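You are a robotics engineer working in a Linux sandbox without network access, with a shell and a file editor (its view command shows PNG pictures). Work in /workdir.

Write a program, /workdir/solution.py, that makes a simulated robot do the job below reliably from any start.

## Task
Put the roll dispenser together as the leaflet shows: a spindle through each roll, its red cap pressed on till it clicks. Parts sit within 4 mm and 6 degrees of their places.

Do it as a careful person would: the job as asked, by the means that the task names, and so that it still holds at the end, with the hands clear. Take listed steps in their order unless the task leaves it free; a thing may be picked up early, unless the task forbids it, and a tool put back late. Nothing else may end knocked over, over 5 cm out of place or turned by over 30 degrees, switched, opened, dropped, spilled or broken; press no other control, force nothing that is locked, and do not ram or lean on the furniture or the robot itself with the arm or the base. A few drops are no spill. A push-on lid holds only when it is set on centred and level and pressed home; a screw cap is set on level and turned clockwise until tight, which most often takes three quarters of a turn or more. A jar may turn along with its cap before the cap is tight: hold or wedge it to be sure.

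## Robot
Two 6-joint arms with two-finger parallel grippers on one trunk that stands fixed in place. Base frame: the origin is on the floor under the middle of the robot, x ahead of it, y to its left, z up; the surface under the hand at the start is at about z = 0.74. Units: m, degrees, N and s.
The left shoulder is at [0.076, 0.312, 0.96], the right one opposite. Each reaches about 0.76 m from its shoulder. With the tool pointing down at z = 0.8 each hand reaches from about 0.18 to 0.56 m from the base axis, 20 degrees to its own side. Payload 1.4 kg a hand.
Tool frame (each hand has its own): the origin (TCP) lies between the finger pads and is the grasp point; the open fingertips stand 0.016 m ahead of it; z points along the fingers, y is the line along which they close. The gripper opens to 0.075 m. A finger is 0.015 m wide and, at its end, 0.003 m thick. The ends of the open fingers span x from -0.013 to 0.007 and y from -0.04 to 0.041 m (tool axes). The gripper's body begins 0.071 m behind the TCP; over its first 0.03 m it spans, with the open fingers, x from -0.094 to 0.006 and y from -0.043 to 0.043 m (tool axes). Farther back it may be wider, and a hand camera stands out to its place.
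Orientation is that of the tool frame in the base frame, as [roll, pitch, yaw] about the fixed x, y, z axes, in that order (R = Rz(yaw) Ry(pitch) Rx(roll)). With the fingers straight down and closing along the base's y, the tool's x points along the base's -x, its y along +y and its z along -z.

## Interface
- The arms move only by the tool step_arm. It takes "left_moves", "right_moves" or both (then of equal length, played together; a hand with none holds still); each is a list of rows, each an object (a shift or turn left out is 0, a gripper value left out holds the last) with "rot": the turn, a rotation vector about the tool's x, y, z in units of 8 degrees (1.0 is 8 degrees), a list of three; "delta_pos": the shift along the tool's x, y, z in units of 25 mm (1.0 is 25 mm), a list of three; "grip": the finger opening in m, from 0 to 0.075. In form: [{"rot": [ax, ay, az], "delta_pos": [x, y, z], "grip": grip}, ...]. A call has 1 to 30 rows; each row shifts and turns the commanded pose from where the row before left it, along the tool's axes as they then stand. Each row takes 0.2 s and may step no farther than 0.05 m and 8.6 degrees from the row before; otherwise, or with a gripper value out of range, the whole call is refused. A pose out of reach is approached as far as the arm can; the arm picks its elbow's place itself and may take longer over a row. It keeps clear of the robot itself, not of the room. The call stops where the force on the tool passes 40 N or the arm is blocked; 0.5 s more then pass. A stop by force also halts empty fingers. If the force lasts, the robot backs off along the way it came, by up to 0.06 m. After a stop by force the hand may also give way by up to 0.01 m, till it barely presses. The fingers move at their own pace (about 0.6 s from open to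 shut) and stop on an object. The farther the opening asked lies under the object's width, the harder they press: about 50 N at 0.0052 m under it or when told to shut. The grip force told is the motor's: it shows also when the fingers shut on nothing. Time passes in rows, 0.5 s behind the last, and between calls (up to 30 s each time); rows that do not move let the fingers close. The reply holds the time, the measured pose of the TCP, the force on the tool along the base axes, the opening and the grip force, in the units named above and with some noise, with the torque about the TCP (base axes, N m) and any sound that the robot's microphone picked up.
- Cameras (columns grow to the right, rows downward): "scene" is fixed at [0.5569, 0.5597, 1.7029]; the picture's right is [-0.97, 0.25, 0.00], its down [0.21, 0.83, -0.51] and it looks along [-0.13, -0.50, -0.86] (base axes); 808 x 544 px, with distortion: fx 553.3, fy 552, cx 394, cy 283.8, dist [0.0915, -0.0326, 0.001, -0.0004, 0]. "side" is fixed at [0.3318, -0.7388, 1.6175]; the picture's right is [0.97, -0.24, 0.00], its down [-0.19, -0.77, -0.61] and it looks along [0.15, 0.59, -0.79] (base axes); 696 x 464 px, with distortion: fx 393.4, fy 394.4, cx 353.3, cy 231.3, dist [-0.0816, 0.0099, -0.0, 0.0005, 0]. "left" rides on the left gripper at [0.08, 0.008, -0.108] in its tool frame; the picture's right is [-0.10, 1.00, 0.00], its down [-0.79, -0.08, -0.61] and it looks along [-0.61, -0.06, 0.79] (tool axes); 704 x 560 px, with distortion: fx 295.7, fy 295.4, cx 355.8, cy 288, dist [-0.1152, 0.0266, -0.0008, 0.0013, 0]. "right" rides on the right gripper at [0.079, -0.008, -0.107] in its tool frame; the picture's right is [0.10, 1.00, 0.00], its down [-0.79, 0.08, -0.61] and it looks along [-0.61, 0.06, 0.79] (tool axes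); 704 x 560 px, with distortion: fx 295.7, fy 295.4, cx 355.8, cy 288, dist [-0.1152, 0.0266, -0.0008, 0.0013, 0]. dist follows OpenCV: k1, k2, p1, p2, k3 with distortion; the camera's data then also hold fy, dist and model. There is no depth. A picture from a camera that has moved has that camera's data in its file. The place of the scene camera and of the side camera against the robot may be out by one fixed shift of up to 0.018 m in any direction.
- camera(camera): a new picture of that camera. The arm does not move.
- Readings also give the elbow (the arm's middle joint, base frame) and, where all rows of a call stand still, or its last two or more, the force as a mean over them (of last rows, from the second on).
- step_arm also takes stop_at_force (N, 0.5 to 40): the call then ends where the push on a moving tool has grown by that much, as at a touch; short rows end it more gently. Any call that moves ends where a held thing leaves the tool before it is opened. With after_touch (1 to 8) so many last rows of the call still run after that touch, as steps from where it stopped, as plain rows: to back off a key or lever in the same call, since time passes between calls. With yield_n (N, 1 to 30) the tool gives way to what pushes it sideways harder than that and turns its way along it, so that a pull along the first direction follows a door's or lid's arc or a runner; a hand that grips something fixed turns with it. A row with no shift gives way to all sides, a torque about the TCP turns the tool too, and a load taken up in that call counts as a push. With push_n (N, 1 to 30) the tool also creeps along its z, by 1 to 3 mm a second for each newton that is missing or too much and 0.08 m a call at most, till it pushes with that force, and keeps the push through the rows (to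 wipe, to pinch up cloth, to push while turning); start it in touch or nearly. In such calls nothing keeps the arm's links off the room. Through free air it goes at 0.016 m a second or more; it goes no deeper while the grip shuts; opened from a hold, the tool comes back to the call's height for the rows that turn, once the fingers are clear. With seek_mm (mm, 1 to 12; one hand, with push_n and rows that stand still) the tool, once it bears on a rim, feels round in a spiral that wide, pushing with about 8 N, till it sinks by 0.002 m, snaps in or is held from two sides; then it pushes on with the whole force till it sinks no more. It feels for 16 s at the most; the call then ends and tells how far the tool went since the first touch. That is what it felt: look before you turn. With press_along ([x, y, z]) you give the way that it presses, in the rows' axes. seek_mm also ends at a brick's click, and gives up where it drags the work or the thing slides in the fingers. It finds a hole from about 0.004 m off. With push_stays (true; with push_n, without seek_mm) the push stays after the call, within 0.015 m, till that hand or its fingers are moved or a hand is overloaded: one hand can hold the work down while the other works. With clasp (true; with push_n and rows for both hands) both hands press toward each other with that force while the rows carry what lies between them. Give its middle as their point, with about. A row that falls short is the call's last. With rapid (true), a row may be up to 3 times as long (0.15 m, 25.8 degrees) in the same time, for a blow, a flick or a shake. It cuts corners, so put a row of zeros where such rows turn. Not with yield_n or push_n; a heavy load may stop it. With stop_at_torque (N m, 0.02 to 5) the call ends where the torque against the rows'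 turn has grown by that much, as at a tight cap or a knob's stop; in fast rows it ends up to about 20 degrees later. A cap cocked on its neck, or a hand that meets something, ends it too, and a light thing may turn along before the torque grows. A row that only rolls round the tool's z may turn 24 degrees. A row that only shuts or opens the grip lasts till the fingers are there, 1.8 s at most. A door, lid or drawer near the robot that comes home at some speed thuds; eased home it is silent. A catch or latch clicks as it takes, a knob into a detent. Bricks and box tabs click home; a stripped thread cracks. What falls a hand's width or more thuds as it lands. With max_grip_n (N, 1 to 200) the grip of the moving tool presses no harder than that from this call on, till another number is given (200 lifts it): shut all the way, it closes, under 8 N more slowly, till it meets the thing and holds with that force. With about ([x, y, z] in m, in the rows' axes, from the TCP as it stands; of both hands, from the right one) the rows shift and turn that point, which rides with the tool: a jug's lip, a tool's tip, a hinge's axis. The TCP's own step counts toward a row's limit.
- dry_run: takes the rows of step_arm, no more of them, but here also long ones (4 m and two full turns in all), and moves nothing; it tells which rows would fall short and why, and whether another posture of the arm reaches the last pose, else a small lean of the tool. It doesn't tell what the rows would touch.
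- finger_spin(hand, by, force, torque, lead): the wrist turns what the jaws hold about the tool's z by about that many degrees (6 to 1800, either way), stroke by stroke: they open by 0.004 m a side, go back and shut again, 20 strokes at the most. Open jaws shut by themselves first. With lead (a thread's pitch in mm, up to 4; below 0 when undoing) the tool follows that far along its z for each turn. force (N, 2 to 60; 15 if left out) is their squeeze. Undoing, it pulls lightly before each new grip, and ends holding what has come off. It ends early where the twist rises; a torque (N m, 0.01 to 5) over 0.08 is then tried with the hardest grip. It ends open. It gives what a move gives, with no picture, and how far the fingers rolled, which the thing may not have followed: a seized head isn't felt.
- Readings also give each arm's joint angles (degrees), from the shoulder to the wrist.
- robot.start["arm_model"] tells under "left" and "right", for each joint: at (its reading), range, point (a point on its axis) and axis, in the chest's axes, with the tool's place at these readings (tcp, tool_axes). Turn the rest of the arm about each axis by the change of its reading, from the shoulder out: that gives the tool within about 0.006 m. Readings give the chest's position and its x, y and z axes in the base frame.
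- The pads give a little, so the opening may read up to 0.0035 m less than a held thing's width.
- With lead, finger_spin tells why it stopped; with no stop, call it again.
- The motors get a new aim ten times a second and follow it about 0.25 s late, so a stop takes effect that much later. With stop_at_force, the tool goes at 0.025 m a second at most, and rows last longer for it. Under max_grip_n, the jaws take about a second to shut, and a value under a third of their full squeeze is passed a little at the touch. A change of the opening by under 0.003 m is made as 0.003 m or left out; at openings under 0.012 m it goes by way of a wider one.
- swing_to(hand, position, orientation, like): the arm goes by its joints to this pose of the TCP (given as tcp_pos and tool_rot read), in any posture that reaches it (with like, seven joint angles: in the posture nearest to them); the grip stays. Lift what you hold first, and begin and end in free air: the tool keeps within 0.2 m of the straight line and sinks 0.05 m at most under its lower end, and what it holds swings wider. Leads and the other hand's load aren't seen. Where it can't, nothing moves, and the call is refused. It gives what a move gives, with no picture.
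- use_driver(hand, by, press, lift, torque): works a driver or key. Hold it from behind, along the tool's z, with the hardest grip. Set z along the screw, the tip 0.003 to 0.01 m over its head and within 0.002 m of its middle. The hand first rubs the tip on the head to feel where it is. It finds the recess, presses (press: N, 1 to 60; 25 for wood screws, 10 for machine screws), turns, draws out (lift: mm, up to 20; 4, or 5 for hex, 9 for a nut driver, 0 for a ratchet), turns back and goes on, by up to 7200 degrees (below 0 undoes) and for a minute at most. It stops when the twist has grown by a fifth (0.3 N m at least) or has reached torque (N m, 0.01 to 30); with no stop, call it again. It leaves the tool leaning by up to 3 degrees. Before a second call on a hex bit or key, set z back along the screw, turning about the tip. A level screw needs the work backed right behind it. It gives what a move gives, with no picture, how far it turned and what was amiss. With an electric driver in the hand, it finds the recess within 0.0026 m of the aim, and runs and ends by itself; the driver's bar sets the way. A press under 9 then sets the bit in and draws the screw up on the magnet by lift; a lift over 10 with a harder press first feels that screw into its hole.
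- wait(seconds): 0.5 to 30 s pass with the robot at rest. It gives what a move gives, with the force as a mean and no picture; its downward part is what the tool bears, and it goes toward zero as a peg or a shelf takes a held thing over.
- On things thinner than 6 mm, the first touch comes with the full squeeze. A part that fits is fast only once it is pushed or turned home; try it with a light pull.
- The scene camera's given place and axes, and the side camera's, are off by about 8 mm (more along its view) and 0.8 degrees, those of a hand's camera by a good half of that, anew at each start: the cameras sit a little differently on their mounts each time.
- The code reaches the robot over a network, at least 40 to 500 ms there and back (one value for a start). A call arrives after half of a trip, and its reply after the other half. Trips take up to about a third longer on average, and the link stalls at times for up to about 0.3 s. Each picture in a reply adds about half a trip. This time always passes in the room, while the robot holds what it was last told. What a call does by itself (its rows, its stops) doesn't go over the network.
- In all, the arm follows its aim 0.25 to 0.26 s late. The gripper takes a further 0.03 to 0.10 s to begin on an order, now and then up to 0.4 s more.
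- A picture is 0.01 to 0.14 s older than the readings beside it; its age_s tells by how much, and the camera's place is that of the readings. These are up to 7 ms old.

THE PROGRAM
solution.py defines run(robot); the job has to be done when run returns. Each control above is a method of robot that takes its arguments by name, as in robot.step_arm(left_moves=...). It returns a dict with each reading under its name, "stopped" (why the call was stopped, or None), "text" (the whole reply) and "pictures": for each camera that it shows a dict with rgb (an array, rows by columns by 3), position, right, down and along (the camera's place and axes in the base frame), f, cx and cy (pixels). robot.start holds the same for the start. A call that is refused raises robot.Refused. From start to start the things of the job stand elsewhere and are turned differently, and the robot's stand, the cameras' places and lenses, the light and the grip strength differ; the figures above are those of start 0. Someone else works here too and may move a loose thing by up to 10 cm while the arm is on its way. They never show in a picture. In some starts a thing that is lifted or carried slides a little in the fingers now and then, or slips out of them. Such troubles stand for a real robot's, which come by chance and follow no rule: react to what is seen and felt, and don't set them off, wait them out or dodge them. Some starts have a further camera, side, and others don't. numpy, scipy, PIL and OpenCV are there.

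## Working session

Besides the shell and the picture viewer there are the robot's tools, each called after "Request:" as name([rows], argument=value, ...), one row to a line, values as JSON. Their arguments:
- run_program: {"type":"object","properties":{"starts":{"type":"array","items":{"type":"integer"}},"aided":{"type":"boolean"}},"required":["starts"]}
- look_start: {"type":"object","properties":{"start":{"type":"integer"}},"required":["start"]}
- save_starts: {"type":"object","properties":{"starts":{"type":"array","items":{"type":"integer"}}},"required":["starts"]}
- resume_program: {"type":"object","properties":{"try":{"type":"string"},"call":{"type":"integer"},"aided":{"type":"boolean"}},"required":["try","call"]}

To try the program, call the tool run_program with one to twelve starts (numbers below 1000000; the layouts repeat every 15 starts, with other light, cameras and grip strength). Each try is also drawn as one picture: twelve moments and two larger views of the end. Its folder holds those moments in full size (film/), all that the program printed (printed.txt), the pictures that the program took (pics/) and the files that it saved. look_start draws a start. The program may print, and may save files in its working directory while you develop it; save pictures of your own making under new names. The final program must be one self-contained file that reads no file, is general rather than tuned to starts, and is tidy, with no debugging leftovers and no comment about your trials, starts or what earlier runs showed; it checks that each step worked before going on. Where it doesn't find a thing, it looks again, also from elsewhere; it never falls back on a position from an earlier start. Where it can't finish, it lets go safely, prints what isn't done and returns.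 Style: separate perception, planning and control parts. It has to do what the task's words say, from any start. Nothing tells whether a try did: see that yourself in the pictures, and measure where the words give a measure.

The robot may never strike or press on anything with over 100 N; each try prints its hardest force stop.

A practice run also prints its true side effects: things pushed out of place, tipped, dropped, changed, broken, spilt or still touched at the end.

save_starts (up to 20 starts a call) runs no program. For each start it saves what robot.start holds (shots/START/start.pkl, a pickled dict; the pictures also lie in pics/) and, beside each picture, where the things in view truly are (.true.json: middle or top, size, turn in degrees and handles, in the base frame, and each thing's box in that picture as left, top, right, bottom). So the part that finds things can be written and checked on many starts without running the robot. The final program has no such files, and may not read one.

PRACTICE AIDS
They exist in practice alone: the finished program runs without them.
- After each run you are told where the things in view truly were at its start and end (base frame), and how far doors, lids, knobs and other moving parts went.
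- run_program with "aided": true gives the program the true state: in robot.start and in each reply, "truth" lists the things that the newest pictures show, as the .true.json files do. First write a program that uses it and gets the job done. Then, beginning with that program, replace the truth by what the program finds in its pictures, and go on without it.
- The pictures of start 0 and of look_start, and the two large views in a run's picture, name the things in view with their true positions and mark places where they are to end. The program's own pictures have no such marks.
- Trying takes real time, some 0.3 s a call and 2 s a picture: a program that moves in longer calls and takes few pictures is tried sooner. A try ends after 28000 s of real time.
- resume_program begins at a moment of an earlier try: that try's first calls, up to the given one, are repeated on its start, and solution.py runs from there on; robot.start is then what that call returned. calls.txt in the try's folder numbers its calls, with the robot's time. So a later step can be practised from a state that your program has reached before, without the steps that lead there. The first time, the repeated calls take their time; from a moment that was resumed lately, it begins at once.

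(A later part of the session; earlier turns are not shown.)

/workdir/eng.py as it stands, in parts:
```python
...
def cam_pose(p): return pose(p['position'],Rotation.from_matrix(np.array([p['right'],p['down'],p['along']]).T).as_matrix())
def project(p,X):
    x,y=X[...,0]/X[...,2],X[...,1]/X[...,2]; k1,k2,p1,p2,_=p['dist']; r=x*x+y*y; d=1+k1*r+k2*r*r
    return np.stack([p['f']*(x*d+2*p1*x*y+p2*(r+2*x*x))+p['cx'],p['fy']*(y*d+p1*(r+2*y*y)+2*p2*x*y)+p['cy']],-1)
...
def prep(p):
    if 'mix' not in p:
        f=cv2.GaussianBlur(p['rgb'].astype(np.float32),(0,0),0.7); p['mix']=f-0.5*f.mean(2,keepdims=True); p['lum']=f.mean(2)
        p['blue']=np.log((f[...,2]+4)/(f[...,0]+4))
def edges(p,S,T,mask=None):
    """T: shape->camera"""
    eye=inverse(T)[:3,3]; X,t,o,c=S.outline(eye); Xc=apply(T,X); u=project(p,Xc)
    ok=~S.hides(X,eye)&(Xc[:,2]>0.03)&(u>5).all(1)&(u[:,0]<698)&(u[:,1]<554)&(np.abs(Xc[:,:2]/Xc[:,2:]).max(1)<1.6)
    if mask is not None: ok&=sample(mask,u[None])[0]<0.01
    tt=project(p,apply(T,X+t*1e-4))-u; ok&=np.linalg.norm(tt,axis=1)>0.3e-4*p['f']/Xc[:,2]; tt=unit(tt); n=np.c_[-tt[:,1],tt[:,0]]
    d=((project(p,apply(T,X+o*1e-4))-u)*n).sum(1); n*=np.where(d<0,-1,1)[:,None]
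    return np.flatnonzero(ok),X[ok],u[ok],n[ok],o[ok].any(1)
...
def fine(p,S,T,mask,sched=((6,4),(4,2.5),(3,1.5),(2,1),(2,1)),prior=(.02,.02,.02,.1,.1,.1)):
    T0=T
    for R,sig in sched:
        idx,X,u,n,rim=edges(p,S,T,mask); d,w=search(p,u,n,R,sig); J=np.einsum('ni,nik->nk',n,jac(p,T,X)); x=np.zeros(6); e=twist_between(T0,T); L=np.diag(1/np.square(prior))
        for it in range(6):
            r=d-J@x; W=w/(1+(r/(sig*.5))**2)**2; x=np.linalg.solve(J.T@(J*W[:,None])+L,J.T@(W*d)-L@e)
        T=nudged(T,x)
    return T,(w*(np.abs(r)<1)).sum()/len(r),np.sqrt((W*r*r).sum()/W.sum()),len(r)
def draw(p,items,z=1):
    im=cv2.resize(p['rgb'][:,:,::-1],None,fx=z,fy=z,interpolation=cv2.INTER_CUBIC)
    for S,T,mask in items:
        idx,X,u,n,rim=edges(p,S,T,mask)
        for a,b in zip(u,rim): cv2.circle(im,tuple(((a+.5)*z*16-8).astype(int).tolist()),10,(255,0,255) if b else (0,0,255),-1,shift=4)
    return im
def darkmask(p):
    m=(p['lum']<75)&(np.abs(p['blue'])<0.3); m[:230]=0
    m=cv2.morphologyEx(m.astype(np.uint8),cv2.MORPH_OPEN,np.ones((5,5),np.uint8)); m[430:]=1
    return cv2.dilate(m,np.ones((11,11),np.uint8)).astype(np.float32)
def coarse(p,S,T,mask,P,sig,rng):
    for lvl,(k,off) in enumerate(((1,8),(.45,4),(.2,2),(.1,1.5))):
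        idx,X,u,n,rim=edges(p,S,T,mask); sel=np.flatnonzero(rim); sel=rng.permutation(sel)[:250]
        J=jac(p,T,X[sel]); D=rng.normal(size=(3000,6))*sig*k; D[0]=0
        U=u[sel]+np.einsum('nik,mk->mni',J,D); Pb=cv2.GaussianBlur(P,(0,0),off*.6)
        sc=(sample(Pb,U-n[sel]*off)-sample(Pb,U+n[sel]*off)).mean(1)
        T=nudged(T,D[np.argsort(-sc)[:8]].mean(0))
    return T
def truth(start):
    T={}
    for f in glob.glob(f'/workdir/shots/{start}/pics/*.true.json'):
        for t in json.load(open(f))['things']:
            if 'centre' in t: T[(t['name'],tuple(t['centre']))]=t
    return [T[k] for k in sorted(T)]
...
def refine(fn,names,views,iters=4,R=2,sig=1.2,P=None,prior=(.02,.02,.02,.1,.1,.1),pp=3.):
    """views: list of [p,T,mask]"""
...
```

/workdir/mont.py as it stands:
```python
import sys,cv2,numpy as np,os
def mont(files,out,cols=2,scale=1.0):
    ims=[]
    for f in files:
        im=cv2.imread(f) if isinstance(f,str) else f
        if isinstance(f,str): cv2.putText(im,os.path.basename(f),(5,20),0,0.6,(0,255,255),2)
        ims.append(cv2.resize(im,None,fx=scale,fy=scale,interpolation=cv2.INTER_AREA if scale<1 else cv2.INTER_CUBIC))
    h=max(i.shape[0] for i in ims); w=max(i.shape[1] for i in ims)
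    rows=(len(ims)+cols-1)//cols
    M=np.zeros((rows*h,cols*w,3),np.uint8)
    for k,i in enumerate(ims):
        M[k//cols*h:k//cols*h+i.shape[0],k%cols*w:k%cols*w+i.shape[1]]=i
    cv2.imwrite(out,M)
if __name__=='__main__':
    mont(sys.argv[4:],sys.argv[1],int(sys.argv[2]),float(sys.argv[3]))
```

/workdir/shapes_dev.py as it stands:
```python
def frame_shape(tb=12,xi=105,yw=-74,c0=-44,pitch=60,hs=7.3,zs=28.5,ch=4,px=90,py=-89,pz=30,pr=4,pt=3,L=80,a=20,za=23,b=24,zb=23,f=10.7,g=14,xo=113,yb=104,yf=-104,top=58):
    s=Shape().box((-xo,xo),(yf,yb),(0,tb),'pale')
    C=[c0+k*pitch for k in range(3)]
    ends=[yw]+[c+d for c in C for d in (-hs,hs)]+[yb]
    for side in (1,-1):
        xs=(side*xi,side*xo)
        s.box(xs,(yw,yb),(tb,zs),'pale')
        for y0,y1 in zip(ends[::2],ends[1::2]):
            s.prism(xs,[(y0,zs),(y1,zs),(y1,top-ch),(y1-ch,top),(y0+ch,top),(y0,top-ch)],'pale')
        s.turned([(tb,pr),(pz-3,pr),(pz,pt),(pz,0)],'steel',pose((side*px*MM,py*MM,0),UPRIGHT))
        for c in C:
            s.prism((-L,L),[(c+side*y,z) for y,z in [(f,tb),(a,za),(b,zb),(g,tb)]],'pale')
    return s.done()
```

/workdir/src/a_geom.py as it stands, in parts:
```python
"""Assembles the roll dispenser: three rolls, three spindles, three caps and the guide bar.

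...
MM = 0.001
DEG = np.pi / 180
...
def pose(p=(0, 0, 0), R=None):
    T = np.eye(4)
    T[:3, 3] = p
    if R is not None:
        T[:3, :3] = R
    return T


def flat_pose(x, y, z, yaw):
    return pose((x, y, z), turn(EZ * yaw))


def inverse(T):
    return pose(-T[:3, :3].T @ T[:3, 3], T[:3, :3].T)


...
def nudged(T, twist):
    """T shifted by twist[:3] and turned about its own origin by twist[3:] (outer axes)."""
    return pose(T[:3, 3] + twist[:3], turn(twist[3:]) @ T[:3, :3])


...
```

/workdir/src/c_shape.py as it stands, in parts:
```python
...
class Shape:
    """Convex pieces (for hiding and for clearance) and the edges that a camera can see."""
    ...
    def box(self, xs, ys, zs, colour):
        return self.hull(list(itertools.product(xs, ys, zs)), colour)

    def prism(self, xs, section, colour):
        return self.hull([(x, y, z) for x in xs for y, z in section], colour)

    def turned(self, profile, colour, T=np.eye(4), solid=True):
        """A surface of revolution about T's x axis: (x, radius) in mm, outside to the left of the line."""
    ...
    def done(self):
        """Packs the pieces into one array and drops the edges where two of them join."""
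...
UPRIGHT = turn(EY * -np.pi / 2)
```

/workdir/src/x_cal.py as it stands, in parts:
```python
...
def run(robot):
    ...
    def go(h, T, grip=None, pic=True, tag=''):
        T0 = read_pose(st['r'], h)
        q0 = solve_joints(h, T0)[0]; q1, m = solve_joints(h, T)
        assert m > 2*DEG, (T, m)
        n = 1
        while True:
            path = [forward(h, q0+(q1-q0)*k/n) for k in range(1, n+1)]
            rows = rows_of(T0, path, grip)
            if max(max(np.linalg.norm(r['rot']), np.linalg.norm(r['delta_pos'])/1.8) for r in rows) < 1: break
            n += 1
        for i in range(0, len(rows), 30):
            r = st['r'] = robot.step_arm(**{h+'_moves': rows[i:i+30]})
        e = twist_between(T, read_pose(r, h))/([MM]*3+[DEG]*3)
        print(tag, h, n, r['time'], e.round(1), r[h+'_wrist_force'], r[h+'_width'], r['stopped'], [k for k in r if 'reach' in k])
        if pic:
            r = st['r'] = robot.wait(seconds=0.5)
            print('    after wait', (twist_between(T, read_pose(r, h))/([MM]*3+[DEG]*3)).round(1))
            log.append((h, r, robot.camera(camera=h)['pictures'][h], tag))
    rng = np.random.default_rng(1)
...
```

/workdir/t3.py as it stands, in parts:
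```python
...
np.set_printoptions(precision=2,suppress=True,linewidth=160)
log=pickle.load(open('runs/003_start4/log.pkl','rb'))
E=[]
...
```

View /workdir/v/a.png

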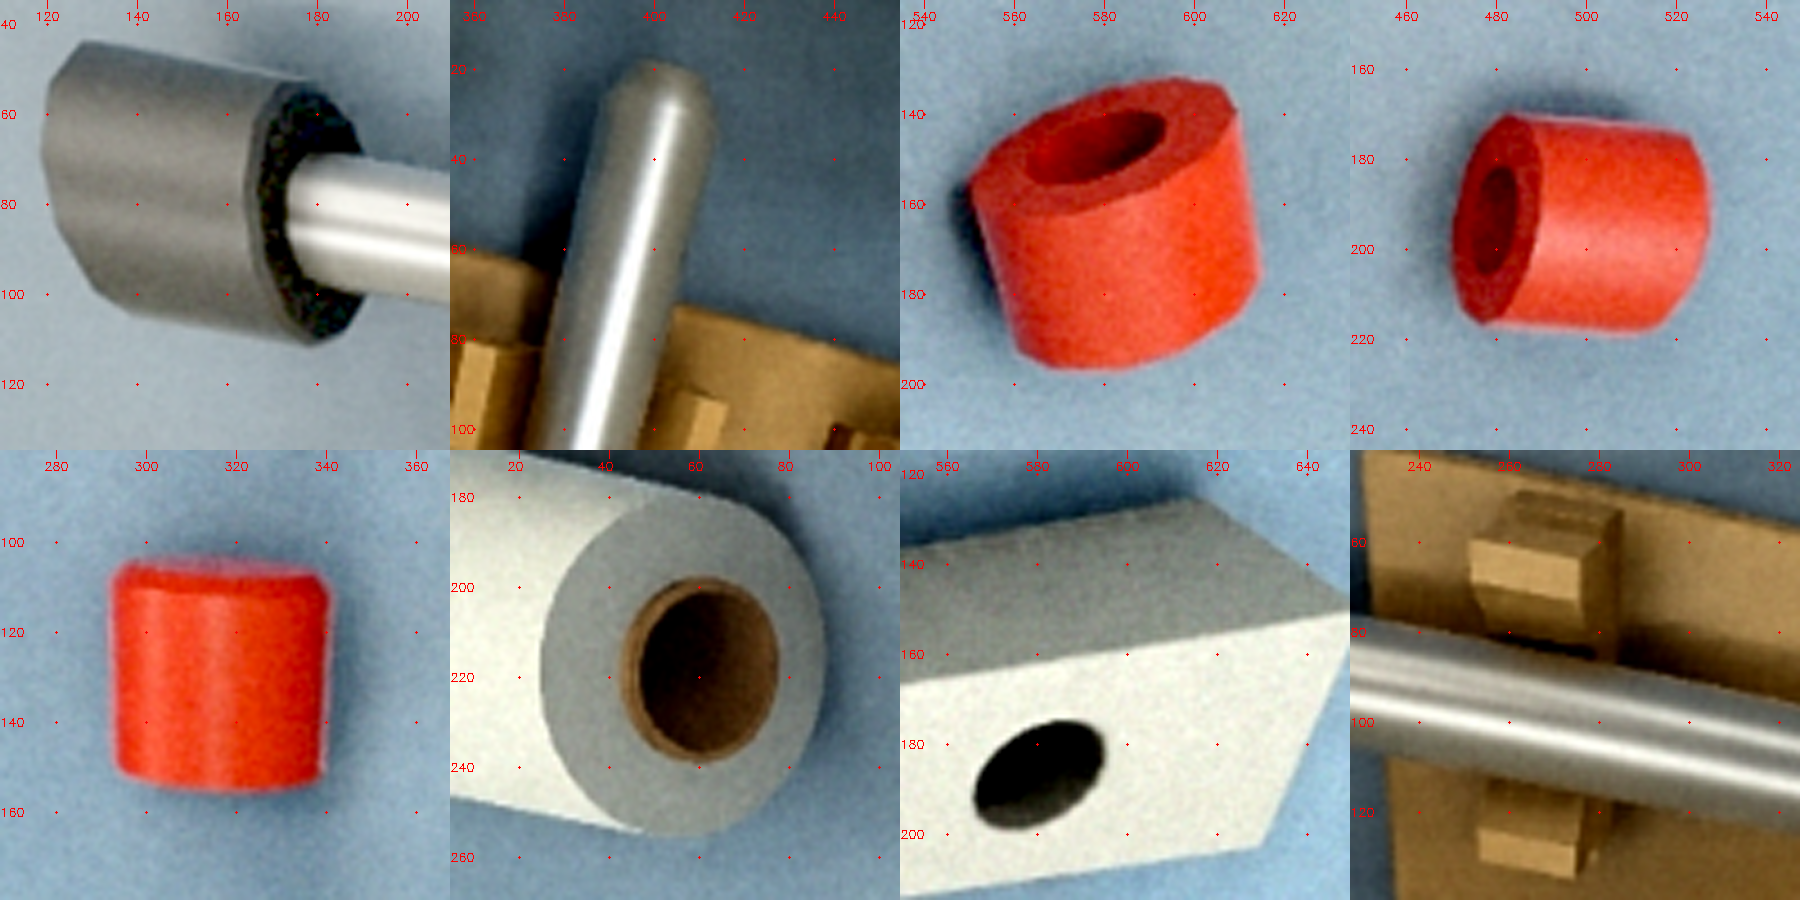

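```bash
cd /workdir; cat >> shapes_dev.py <<'EOF'
def cap_shape(r=13.8,h=12,bore=7.5,ch=1.5):
    return Shape().turned([(-h,0),(-h,r-ch),(-h+ch,r),(h,r),(h,bore),(0,bore)],'red').done()
def roll_shape(core=12,r=22,h=100):
    return Shape().turned([(-70,core),(-h,core),(-h,r),(h,r),(h,core),(70,core)],'pale').done()
def spindle_shape(r=6,tr=3.5,tl=4,k=111,kr=13.8,ch=1.2,h=133):
    return Shape().turned([(-h,0),(-h,tr),(-h+tl,r),(k,r)],'steel').turned([(k,r),(k,kr-ch),(k+ch,kr),(h-ch,kr),(h,kr-ch),(h,0)],'dark').done()
def bar_shape(hx=90,hr=5,w=10,h=11,l=110):
    s=Shape().box((-l,l),(-w,w),(-h,h),'grey')
    for x in (-hx,hx): s.turned([(-h+5,hr),(-h,hr),(-h,hr+2)],'dark',pose((x*MM,0,0),UPRIGHT),False).turned([(h,hr+2),(h,hr),(h-5,hr)],'dark',pose((x*MM,0,0),UPRIGHT),False)
    return s.done()
def rest_shape(l=100,w=80,t=5,bx=80,bw=6,a=9,b=13,za=24,zb=20,c=3,zc=12):
    s=Shape().box((-l,l),(-w,w),(0,t),'wood')
    for x in (-bx,bx):
        for y in (-60,0,60):
            for d in (1,-1): s.prism((x-bw,x+bw),[(y+d*c,zc),(y+d*a,za),(y+d*b,zb),(y+d*b,t),(y+d*c,t)],'wood')
    return s.done()
EOF
cat > t9.py <<'EOF'
exec(open('eng.py').read())
from mont import mont
log=pickle.load(open('runs/003_start4/log.pkl','rb'))
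pics=[]
for r in log:
    if 'taken' in r:
        (h,p),=r['pictures'].items(); prep(p); pics.append((h,p))
names='003 007 009 011 014 016 019 021 023 026 028 031 033 035 038 040 042 045 047 049 052'.split(); pics=dict(zip(names,pics))
TR=truth(4); rng=np.random.default_rng(0)
def cls(p,c):
    f=cv2.GaussianBlur(p['rgb'].astype(np.float32),(0,0),1)+4; R,G,B=f.transpose(2,0,1)
    return {'red':R>1.6*G,'pale':(p['blue']<0.06)&(p['blue']>-0.3)&(p['lum']>90),'grey':(p['blue']<0.1)&(p['blue']>-.2)&(p['lum']>60),'wood':(R>1.1*G)&(G>1.25*B),'green':G>1.4*R,'sp':(abs(p['blue']+.05)<0.15)}[c].astype(np.float32)
def views(S,name,c,keys,z=None,dyaw=0,sig=(.012,.012,.012,.04,.04,.04),minq=.45):
    out=[]
    for k in keys:
        h,p=pics[k]; m=darkmask(p); P=cls(p,c)
        for t in TR:
            if t['name']!=name: continue
            F=flat_pose(*t['centre'][:2],z or t['centre'][2],(t['yaw']+dyaw)*DEG); C=cam_pose(p)
            if h=='right': C=nudged(C,np.array([0,.007,.004,-4*DEG,0,2.5*DEG]))
            T=inverse(C)@F
            if T[2,3]>.33 or len(edges(p,S,T,m)[0])<25: continue
            best=None
            for _ in range(4):
                try: res=fine(p,S,coarse(p,S,T,m,P,np.array(sig),rng),m)
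                except Exception as e: continue
                if best is None or res[1]>best[1]: best=res
            if best and best[1]>minq: out.append([p,best[0],m]); print(name,k,np.round(best[1:],2),end='; ')
    print(); return out
ims=[]
def show(fn,P,V,n,size=110):
    for p,T,m in V[:n]:
        u=project(p,T[:3,3]).astype(int); z=440/size/2; im=draw(p,[(fn(**P),T,m)],z); x,y=np.clip(u-size,0,None)
        ims.append(im[int(y*z):int((y+2*size)*z),int(x*z):int((x+2*size)*z)])
V=views(cap_shape(),'end cap','red',['042','045','047','049','052'],dyaw=-90); P=refine(cap_shape,['h','bore','ch'],V); show(cap_shape,P,V[5:],2,50)
V=views(bar_shape(),'guide bar','grey',['019','021']); TR.append(dict(name='b2',centre=[.269,-.586,.751],yaw=-67)); V+=views(bar_shape(),'b2','grey',['028'],minq=.3); P=refine(bar_shape,['hx','hr','w'],V); show(bar_shape,P,V[-1:],1,290)
V=views(roll_shape(),'cling film refill','pale',['047','049','052','007']); P=refine(roll_shape,['core'],V); show(roll_shape,P,V,1)
V=views(rest_shape(),'spindle rest','wood',['023','026','003','007','016'],0.74,minq=.2); P=refine(rest_shape,'t bx bw a b za zb'.split(),V,8,4,2.5); show(rest_shape,P,V,2,170)
S=spindle_shape(); V2=[]
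for p,T,m in V:
    for y in (-.06,0,.06):
        r=fine(p,S,T@pose((.011,y,.021)),m); print(np.round(r[1:],2),(inverse(T)@r[0])[:3,3]/MM); V2.append([p,r[0],m])
P=refine(spindle_shape,'r tr tl k kr ch'.split(),V2,6); show(spindle_shape,P,V2[1::7],2,200)
mont(ims,'v/a.png',4,1)
EOF
python3 t9.py
```

```text
end cap 042 [ 0.78  0.22 95.  ]; end cap 042 [ 0.83  0.2  58.  ]; end cap 042 [ 0.76  0.15 50.  ]; end cap 045 [ 0.93  0.16 93.  ]; end cap 045 [ 0.97  0.15 83.  ]; end cap 045 [ 1.    0.17 76.  ]; end cap 047 [ 0.94  0.21 88.  ]; end cap 047 [ 1.    0.13 58.  ]; end cap 047 [ 0.93  0.17 78.  ]; end cap 049 [ 0.96  0.19 91.  ]; end cap 052 [ 0.84  0.25 68.  ]; end cap 052 [ 0.69  0.19 83.  ]; 
rms 0.203 {'h': (12.19, 0.11), 'bore': (7.5, 3.0), 'ch': (1.81, 0.18)}
guide bar 021 [  0.83   0.11 104.  ]; 
b2 028 [  0.94   0.16 237.  ]; 
rms 0.142 {'hx': (90.0, 3.0), 'hr': (5.0, 3.0), 'w': (9.9, 0.06)}
cling film refill 047 [ 0.93  0.13 64.  ]; cling film refill 049 [ 0.87  0.17 46.  ]; cling film refill 052 [  0.97   0.17 196.  ]; 
rms 0.182 {'core': (12.0, 3.0)}
spindle rest 023 [  0.52   0.23 391.  ]; spindle rest 026 [  0.38   0.33 558.  ]; spindle rest 003 [  0.55   0.27 688.  ]; spindle rest 007 [  0.63   0.22 431.  ]; spindle rest 016 [  0.57   0.25 417.  ]; 
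rms 0.610 {'t': (3.4, 0.18), 'bx': (80.25, 0.1), 'bw': (6.1, 0.08), 'a': (8.49, 0.09), 'b': (12.7, 0.08), 'za': (23.47, 0.26), 'zb': (16.72, 0.3)}
[  0.92   0.15 139.  ] [  9.85 -61.98 -34.24]
[  0.54   0.3  204.  ] [ 8.08  4.32 11.05]
[  0.73   0.22 195.  ] [11.16 73.77  2.31]
[  0.5    0.27 278.  ] [ 10.62 -59.61  20.88]
[  0.54   0.28 281.  ] [10.1   0.58 20.15]
[  0.69   0.17 158.  ] [ 0.5  76.07  2.87]
[  0.62   0.17 254.  ] [ 32.66 -49.96 -11.65]
[  0.55   0.33 307.  ] [ -5.19 -14.53  46.04]
[  0.65   0.23 251.  ] [13.11 65.46 12.83]
[  0.86   0.14 138.  ] [ 36.27 -52.99 -19.  ]
[  0.71   0.18 129.  ] [-12.04 -18.84  61.46]
[  0.88   0.17 132.  ] [11.   64.67 13.95]
[ 0.83  0.17 95.  ] [ -7.14 -72.55  48.72]
[  0.84   0.13 139.  ] [19.91  8.84 10.21]
[  0.86   0.13 168.  ] [14.61 66.77 17.21]
rms 0.251 {'r': (5.85, 0.05), 'tr': (3.13, 0.18), 'tl': (4.63, 0.24), 'k': (111.47, 0.32), 'kr': (13.26, 0.11), 'ch': (0.11, 0.09)}
```

View /workdir/v/a.png

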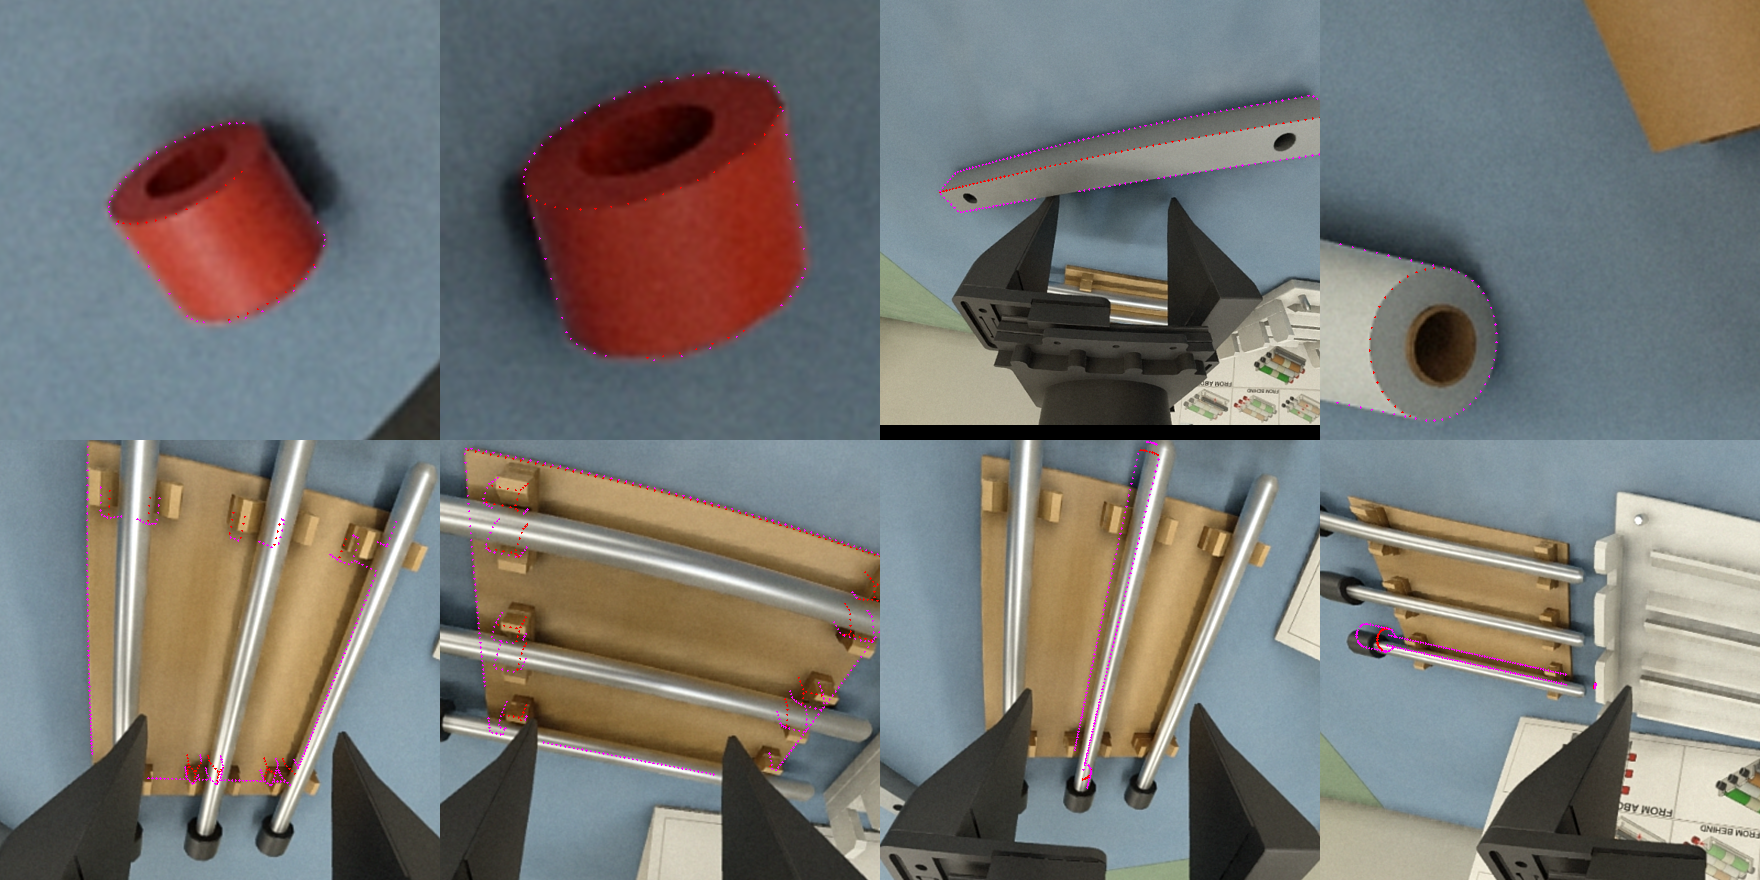

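```bash
cd /workdir; ls -la . src runs v | head -150; wc -l src/*.py *.py
```

```text
.:
total 52296
drwxr-xr-x  8 agent agent     4096 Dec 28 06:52 .
drwxr-xr-x 22 root  root      4096 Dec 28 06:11 ..
-rw-r--r--  1 agent agent      894 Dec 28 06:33 crop.py
-rw-r--r--  1 agent agent     5496 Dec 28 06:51 eng.py
-rw-r--r--  1 agent agent 53334520 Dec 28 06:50 fit4.pkl
-rw-r--r--  1 agent agent   109119 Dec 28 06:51 fit4b.pkl
-rw-r--r--  1 agent agent      730 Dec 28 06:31 mont.py
drwxr-xr-x  2 agent agent     4096 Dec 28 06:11 pics
drwxr-xr-x  5 agent agent     4096 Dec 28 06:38 runs
-rw-r--r--  1 agent agent     1842 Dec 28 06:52 shapes_dev.py
drwxr-xr-x 17 agent agent     4096 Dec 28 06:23 shots
-rw-r--r--  1 agent agent     9241 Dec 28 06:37 solution.py
drwxr-xr-x  2 agent agent     4096 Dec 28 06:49 src
drwxr-xr-x  3 agent agent     4096 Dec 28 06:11 start0
-rw-r--r--  1 agent agent     1910 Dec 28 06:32 t1.py
-rw-r--r--  1 agent agent     3699 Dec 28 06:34 t2.py
-rw-r--r--  1 agent agent      901 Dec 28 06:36 t3.py
-rw-r--r--  1 agent agent      297 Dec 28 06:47 t4.py
-rw-r--r--  1 agent agent      397 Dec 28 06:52 t5.py
-rw-r--r--  1 agent agent     1215 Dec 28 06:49 t6.py
-rw-r--r--  1 agent agent      573 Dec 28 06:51 t7.py
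-rw-r--r--  1 agent agent     1764 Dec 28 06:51 t8.py
-rw-r--r--  1 agent agent     2825 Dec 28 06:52 t9.py
drwxr-xr-x  2 agent agent     4096 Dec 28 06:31 v

runs:
total 20
drwxr-xr-x 5 agent agent 4096 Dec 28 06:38 .
drwxr-xr-x 8 agent agent 4096 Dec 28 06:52 ..
drwxr-xr-x 3 agent agent 4096 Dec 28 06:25 002_start4
drwxr-xr-x 4 agent agent 4096 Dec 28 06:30 003_start4
drwxr-xr-x 4 agent agent 4096 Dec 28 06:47 004_start2

src:
total 28
drwxr-xr-x 2 agent agent 4096 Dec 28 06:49 .
drwxr-xr-x 8 agent agent 4096 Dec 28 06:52 ..
-rw-r--r-- 1 agent agent 2216 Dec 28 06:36 a_geom.py
-rw-r--r-- 1 agent agent 3245 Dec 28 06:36 b_kin.py
-rw-r--r-- 1 agent agent 5717 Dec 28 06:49 c_shape.py
-rw-r--r-- 1 agent agent 3780 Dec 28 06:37 x_cal.py

v:
total 14724
drwxr-xr-x 2 agent agent    4096 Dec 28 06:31 .
drwxr-xr-x 8 agent agent    4096 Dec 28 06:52 ..
-rw-r--r-- 1 agent agent 2035440 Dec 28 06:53 a.png
-rw-r--r-- 1 agent agent 1601335 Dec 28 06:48 b.png
-rw-r--r-- 1 agent agent 1737648 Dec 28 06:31 c.png
-rw-r--r-- 1 agent agent 2470871 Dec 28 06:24 m0.png
-rw-r--r-- 1 agent agent 2593730 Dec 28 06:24 m1.png
-rw-r--r-- 1 agent agent 2650591 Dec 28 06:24 m2.png
-rw-r--r-- 1 agent agent 1965594 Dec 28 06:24 m3.png
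   84 src/a_geom.py
   74 src/b_kin.py
  111 src/c_shape.py
   68 src/x_cal.py
   17 crop.py
   87 eng.py
   15 mont.py
   29 shapes_dev.py
  226 solution.py
   41 t1.py
   33 t2.py
   21 t3.py
    6 t4.py
    6 t5.py
   19 t6.py
   10 t7.py
   29 t8.py
   44 t9.py
  920 total
```

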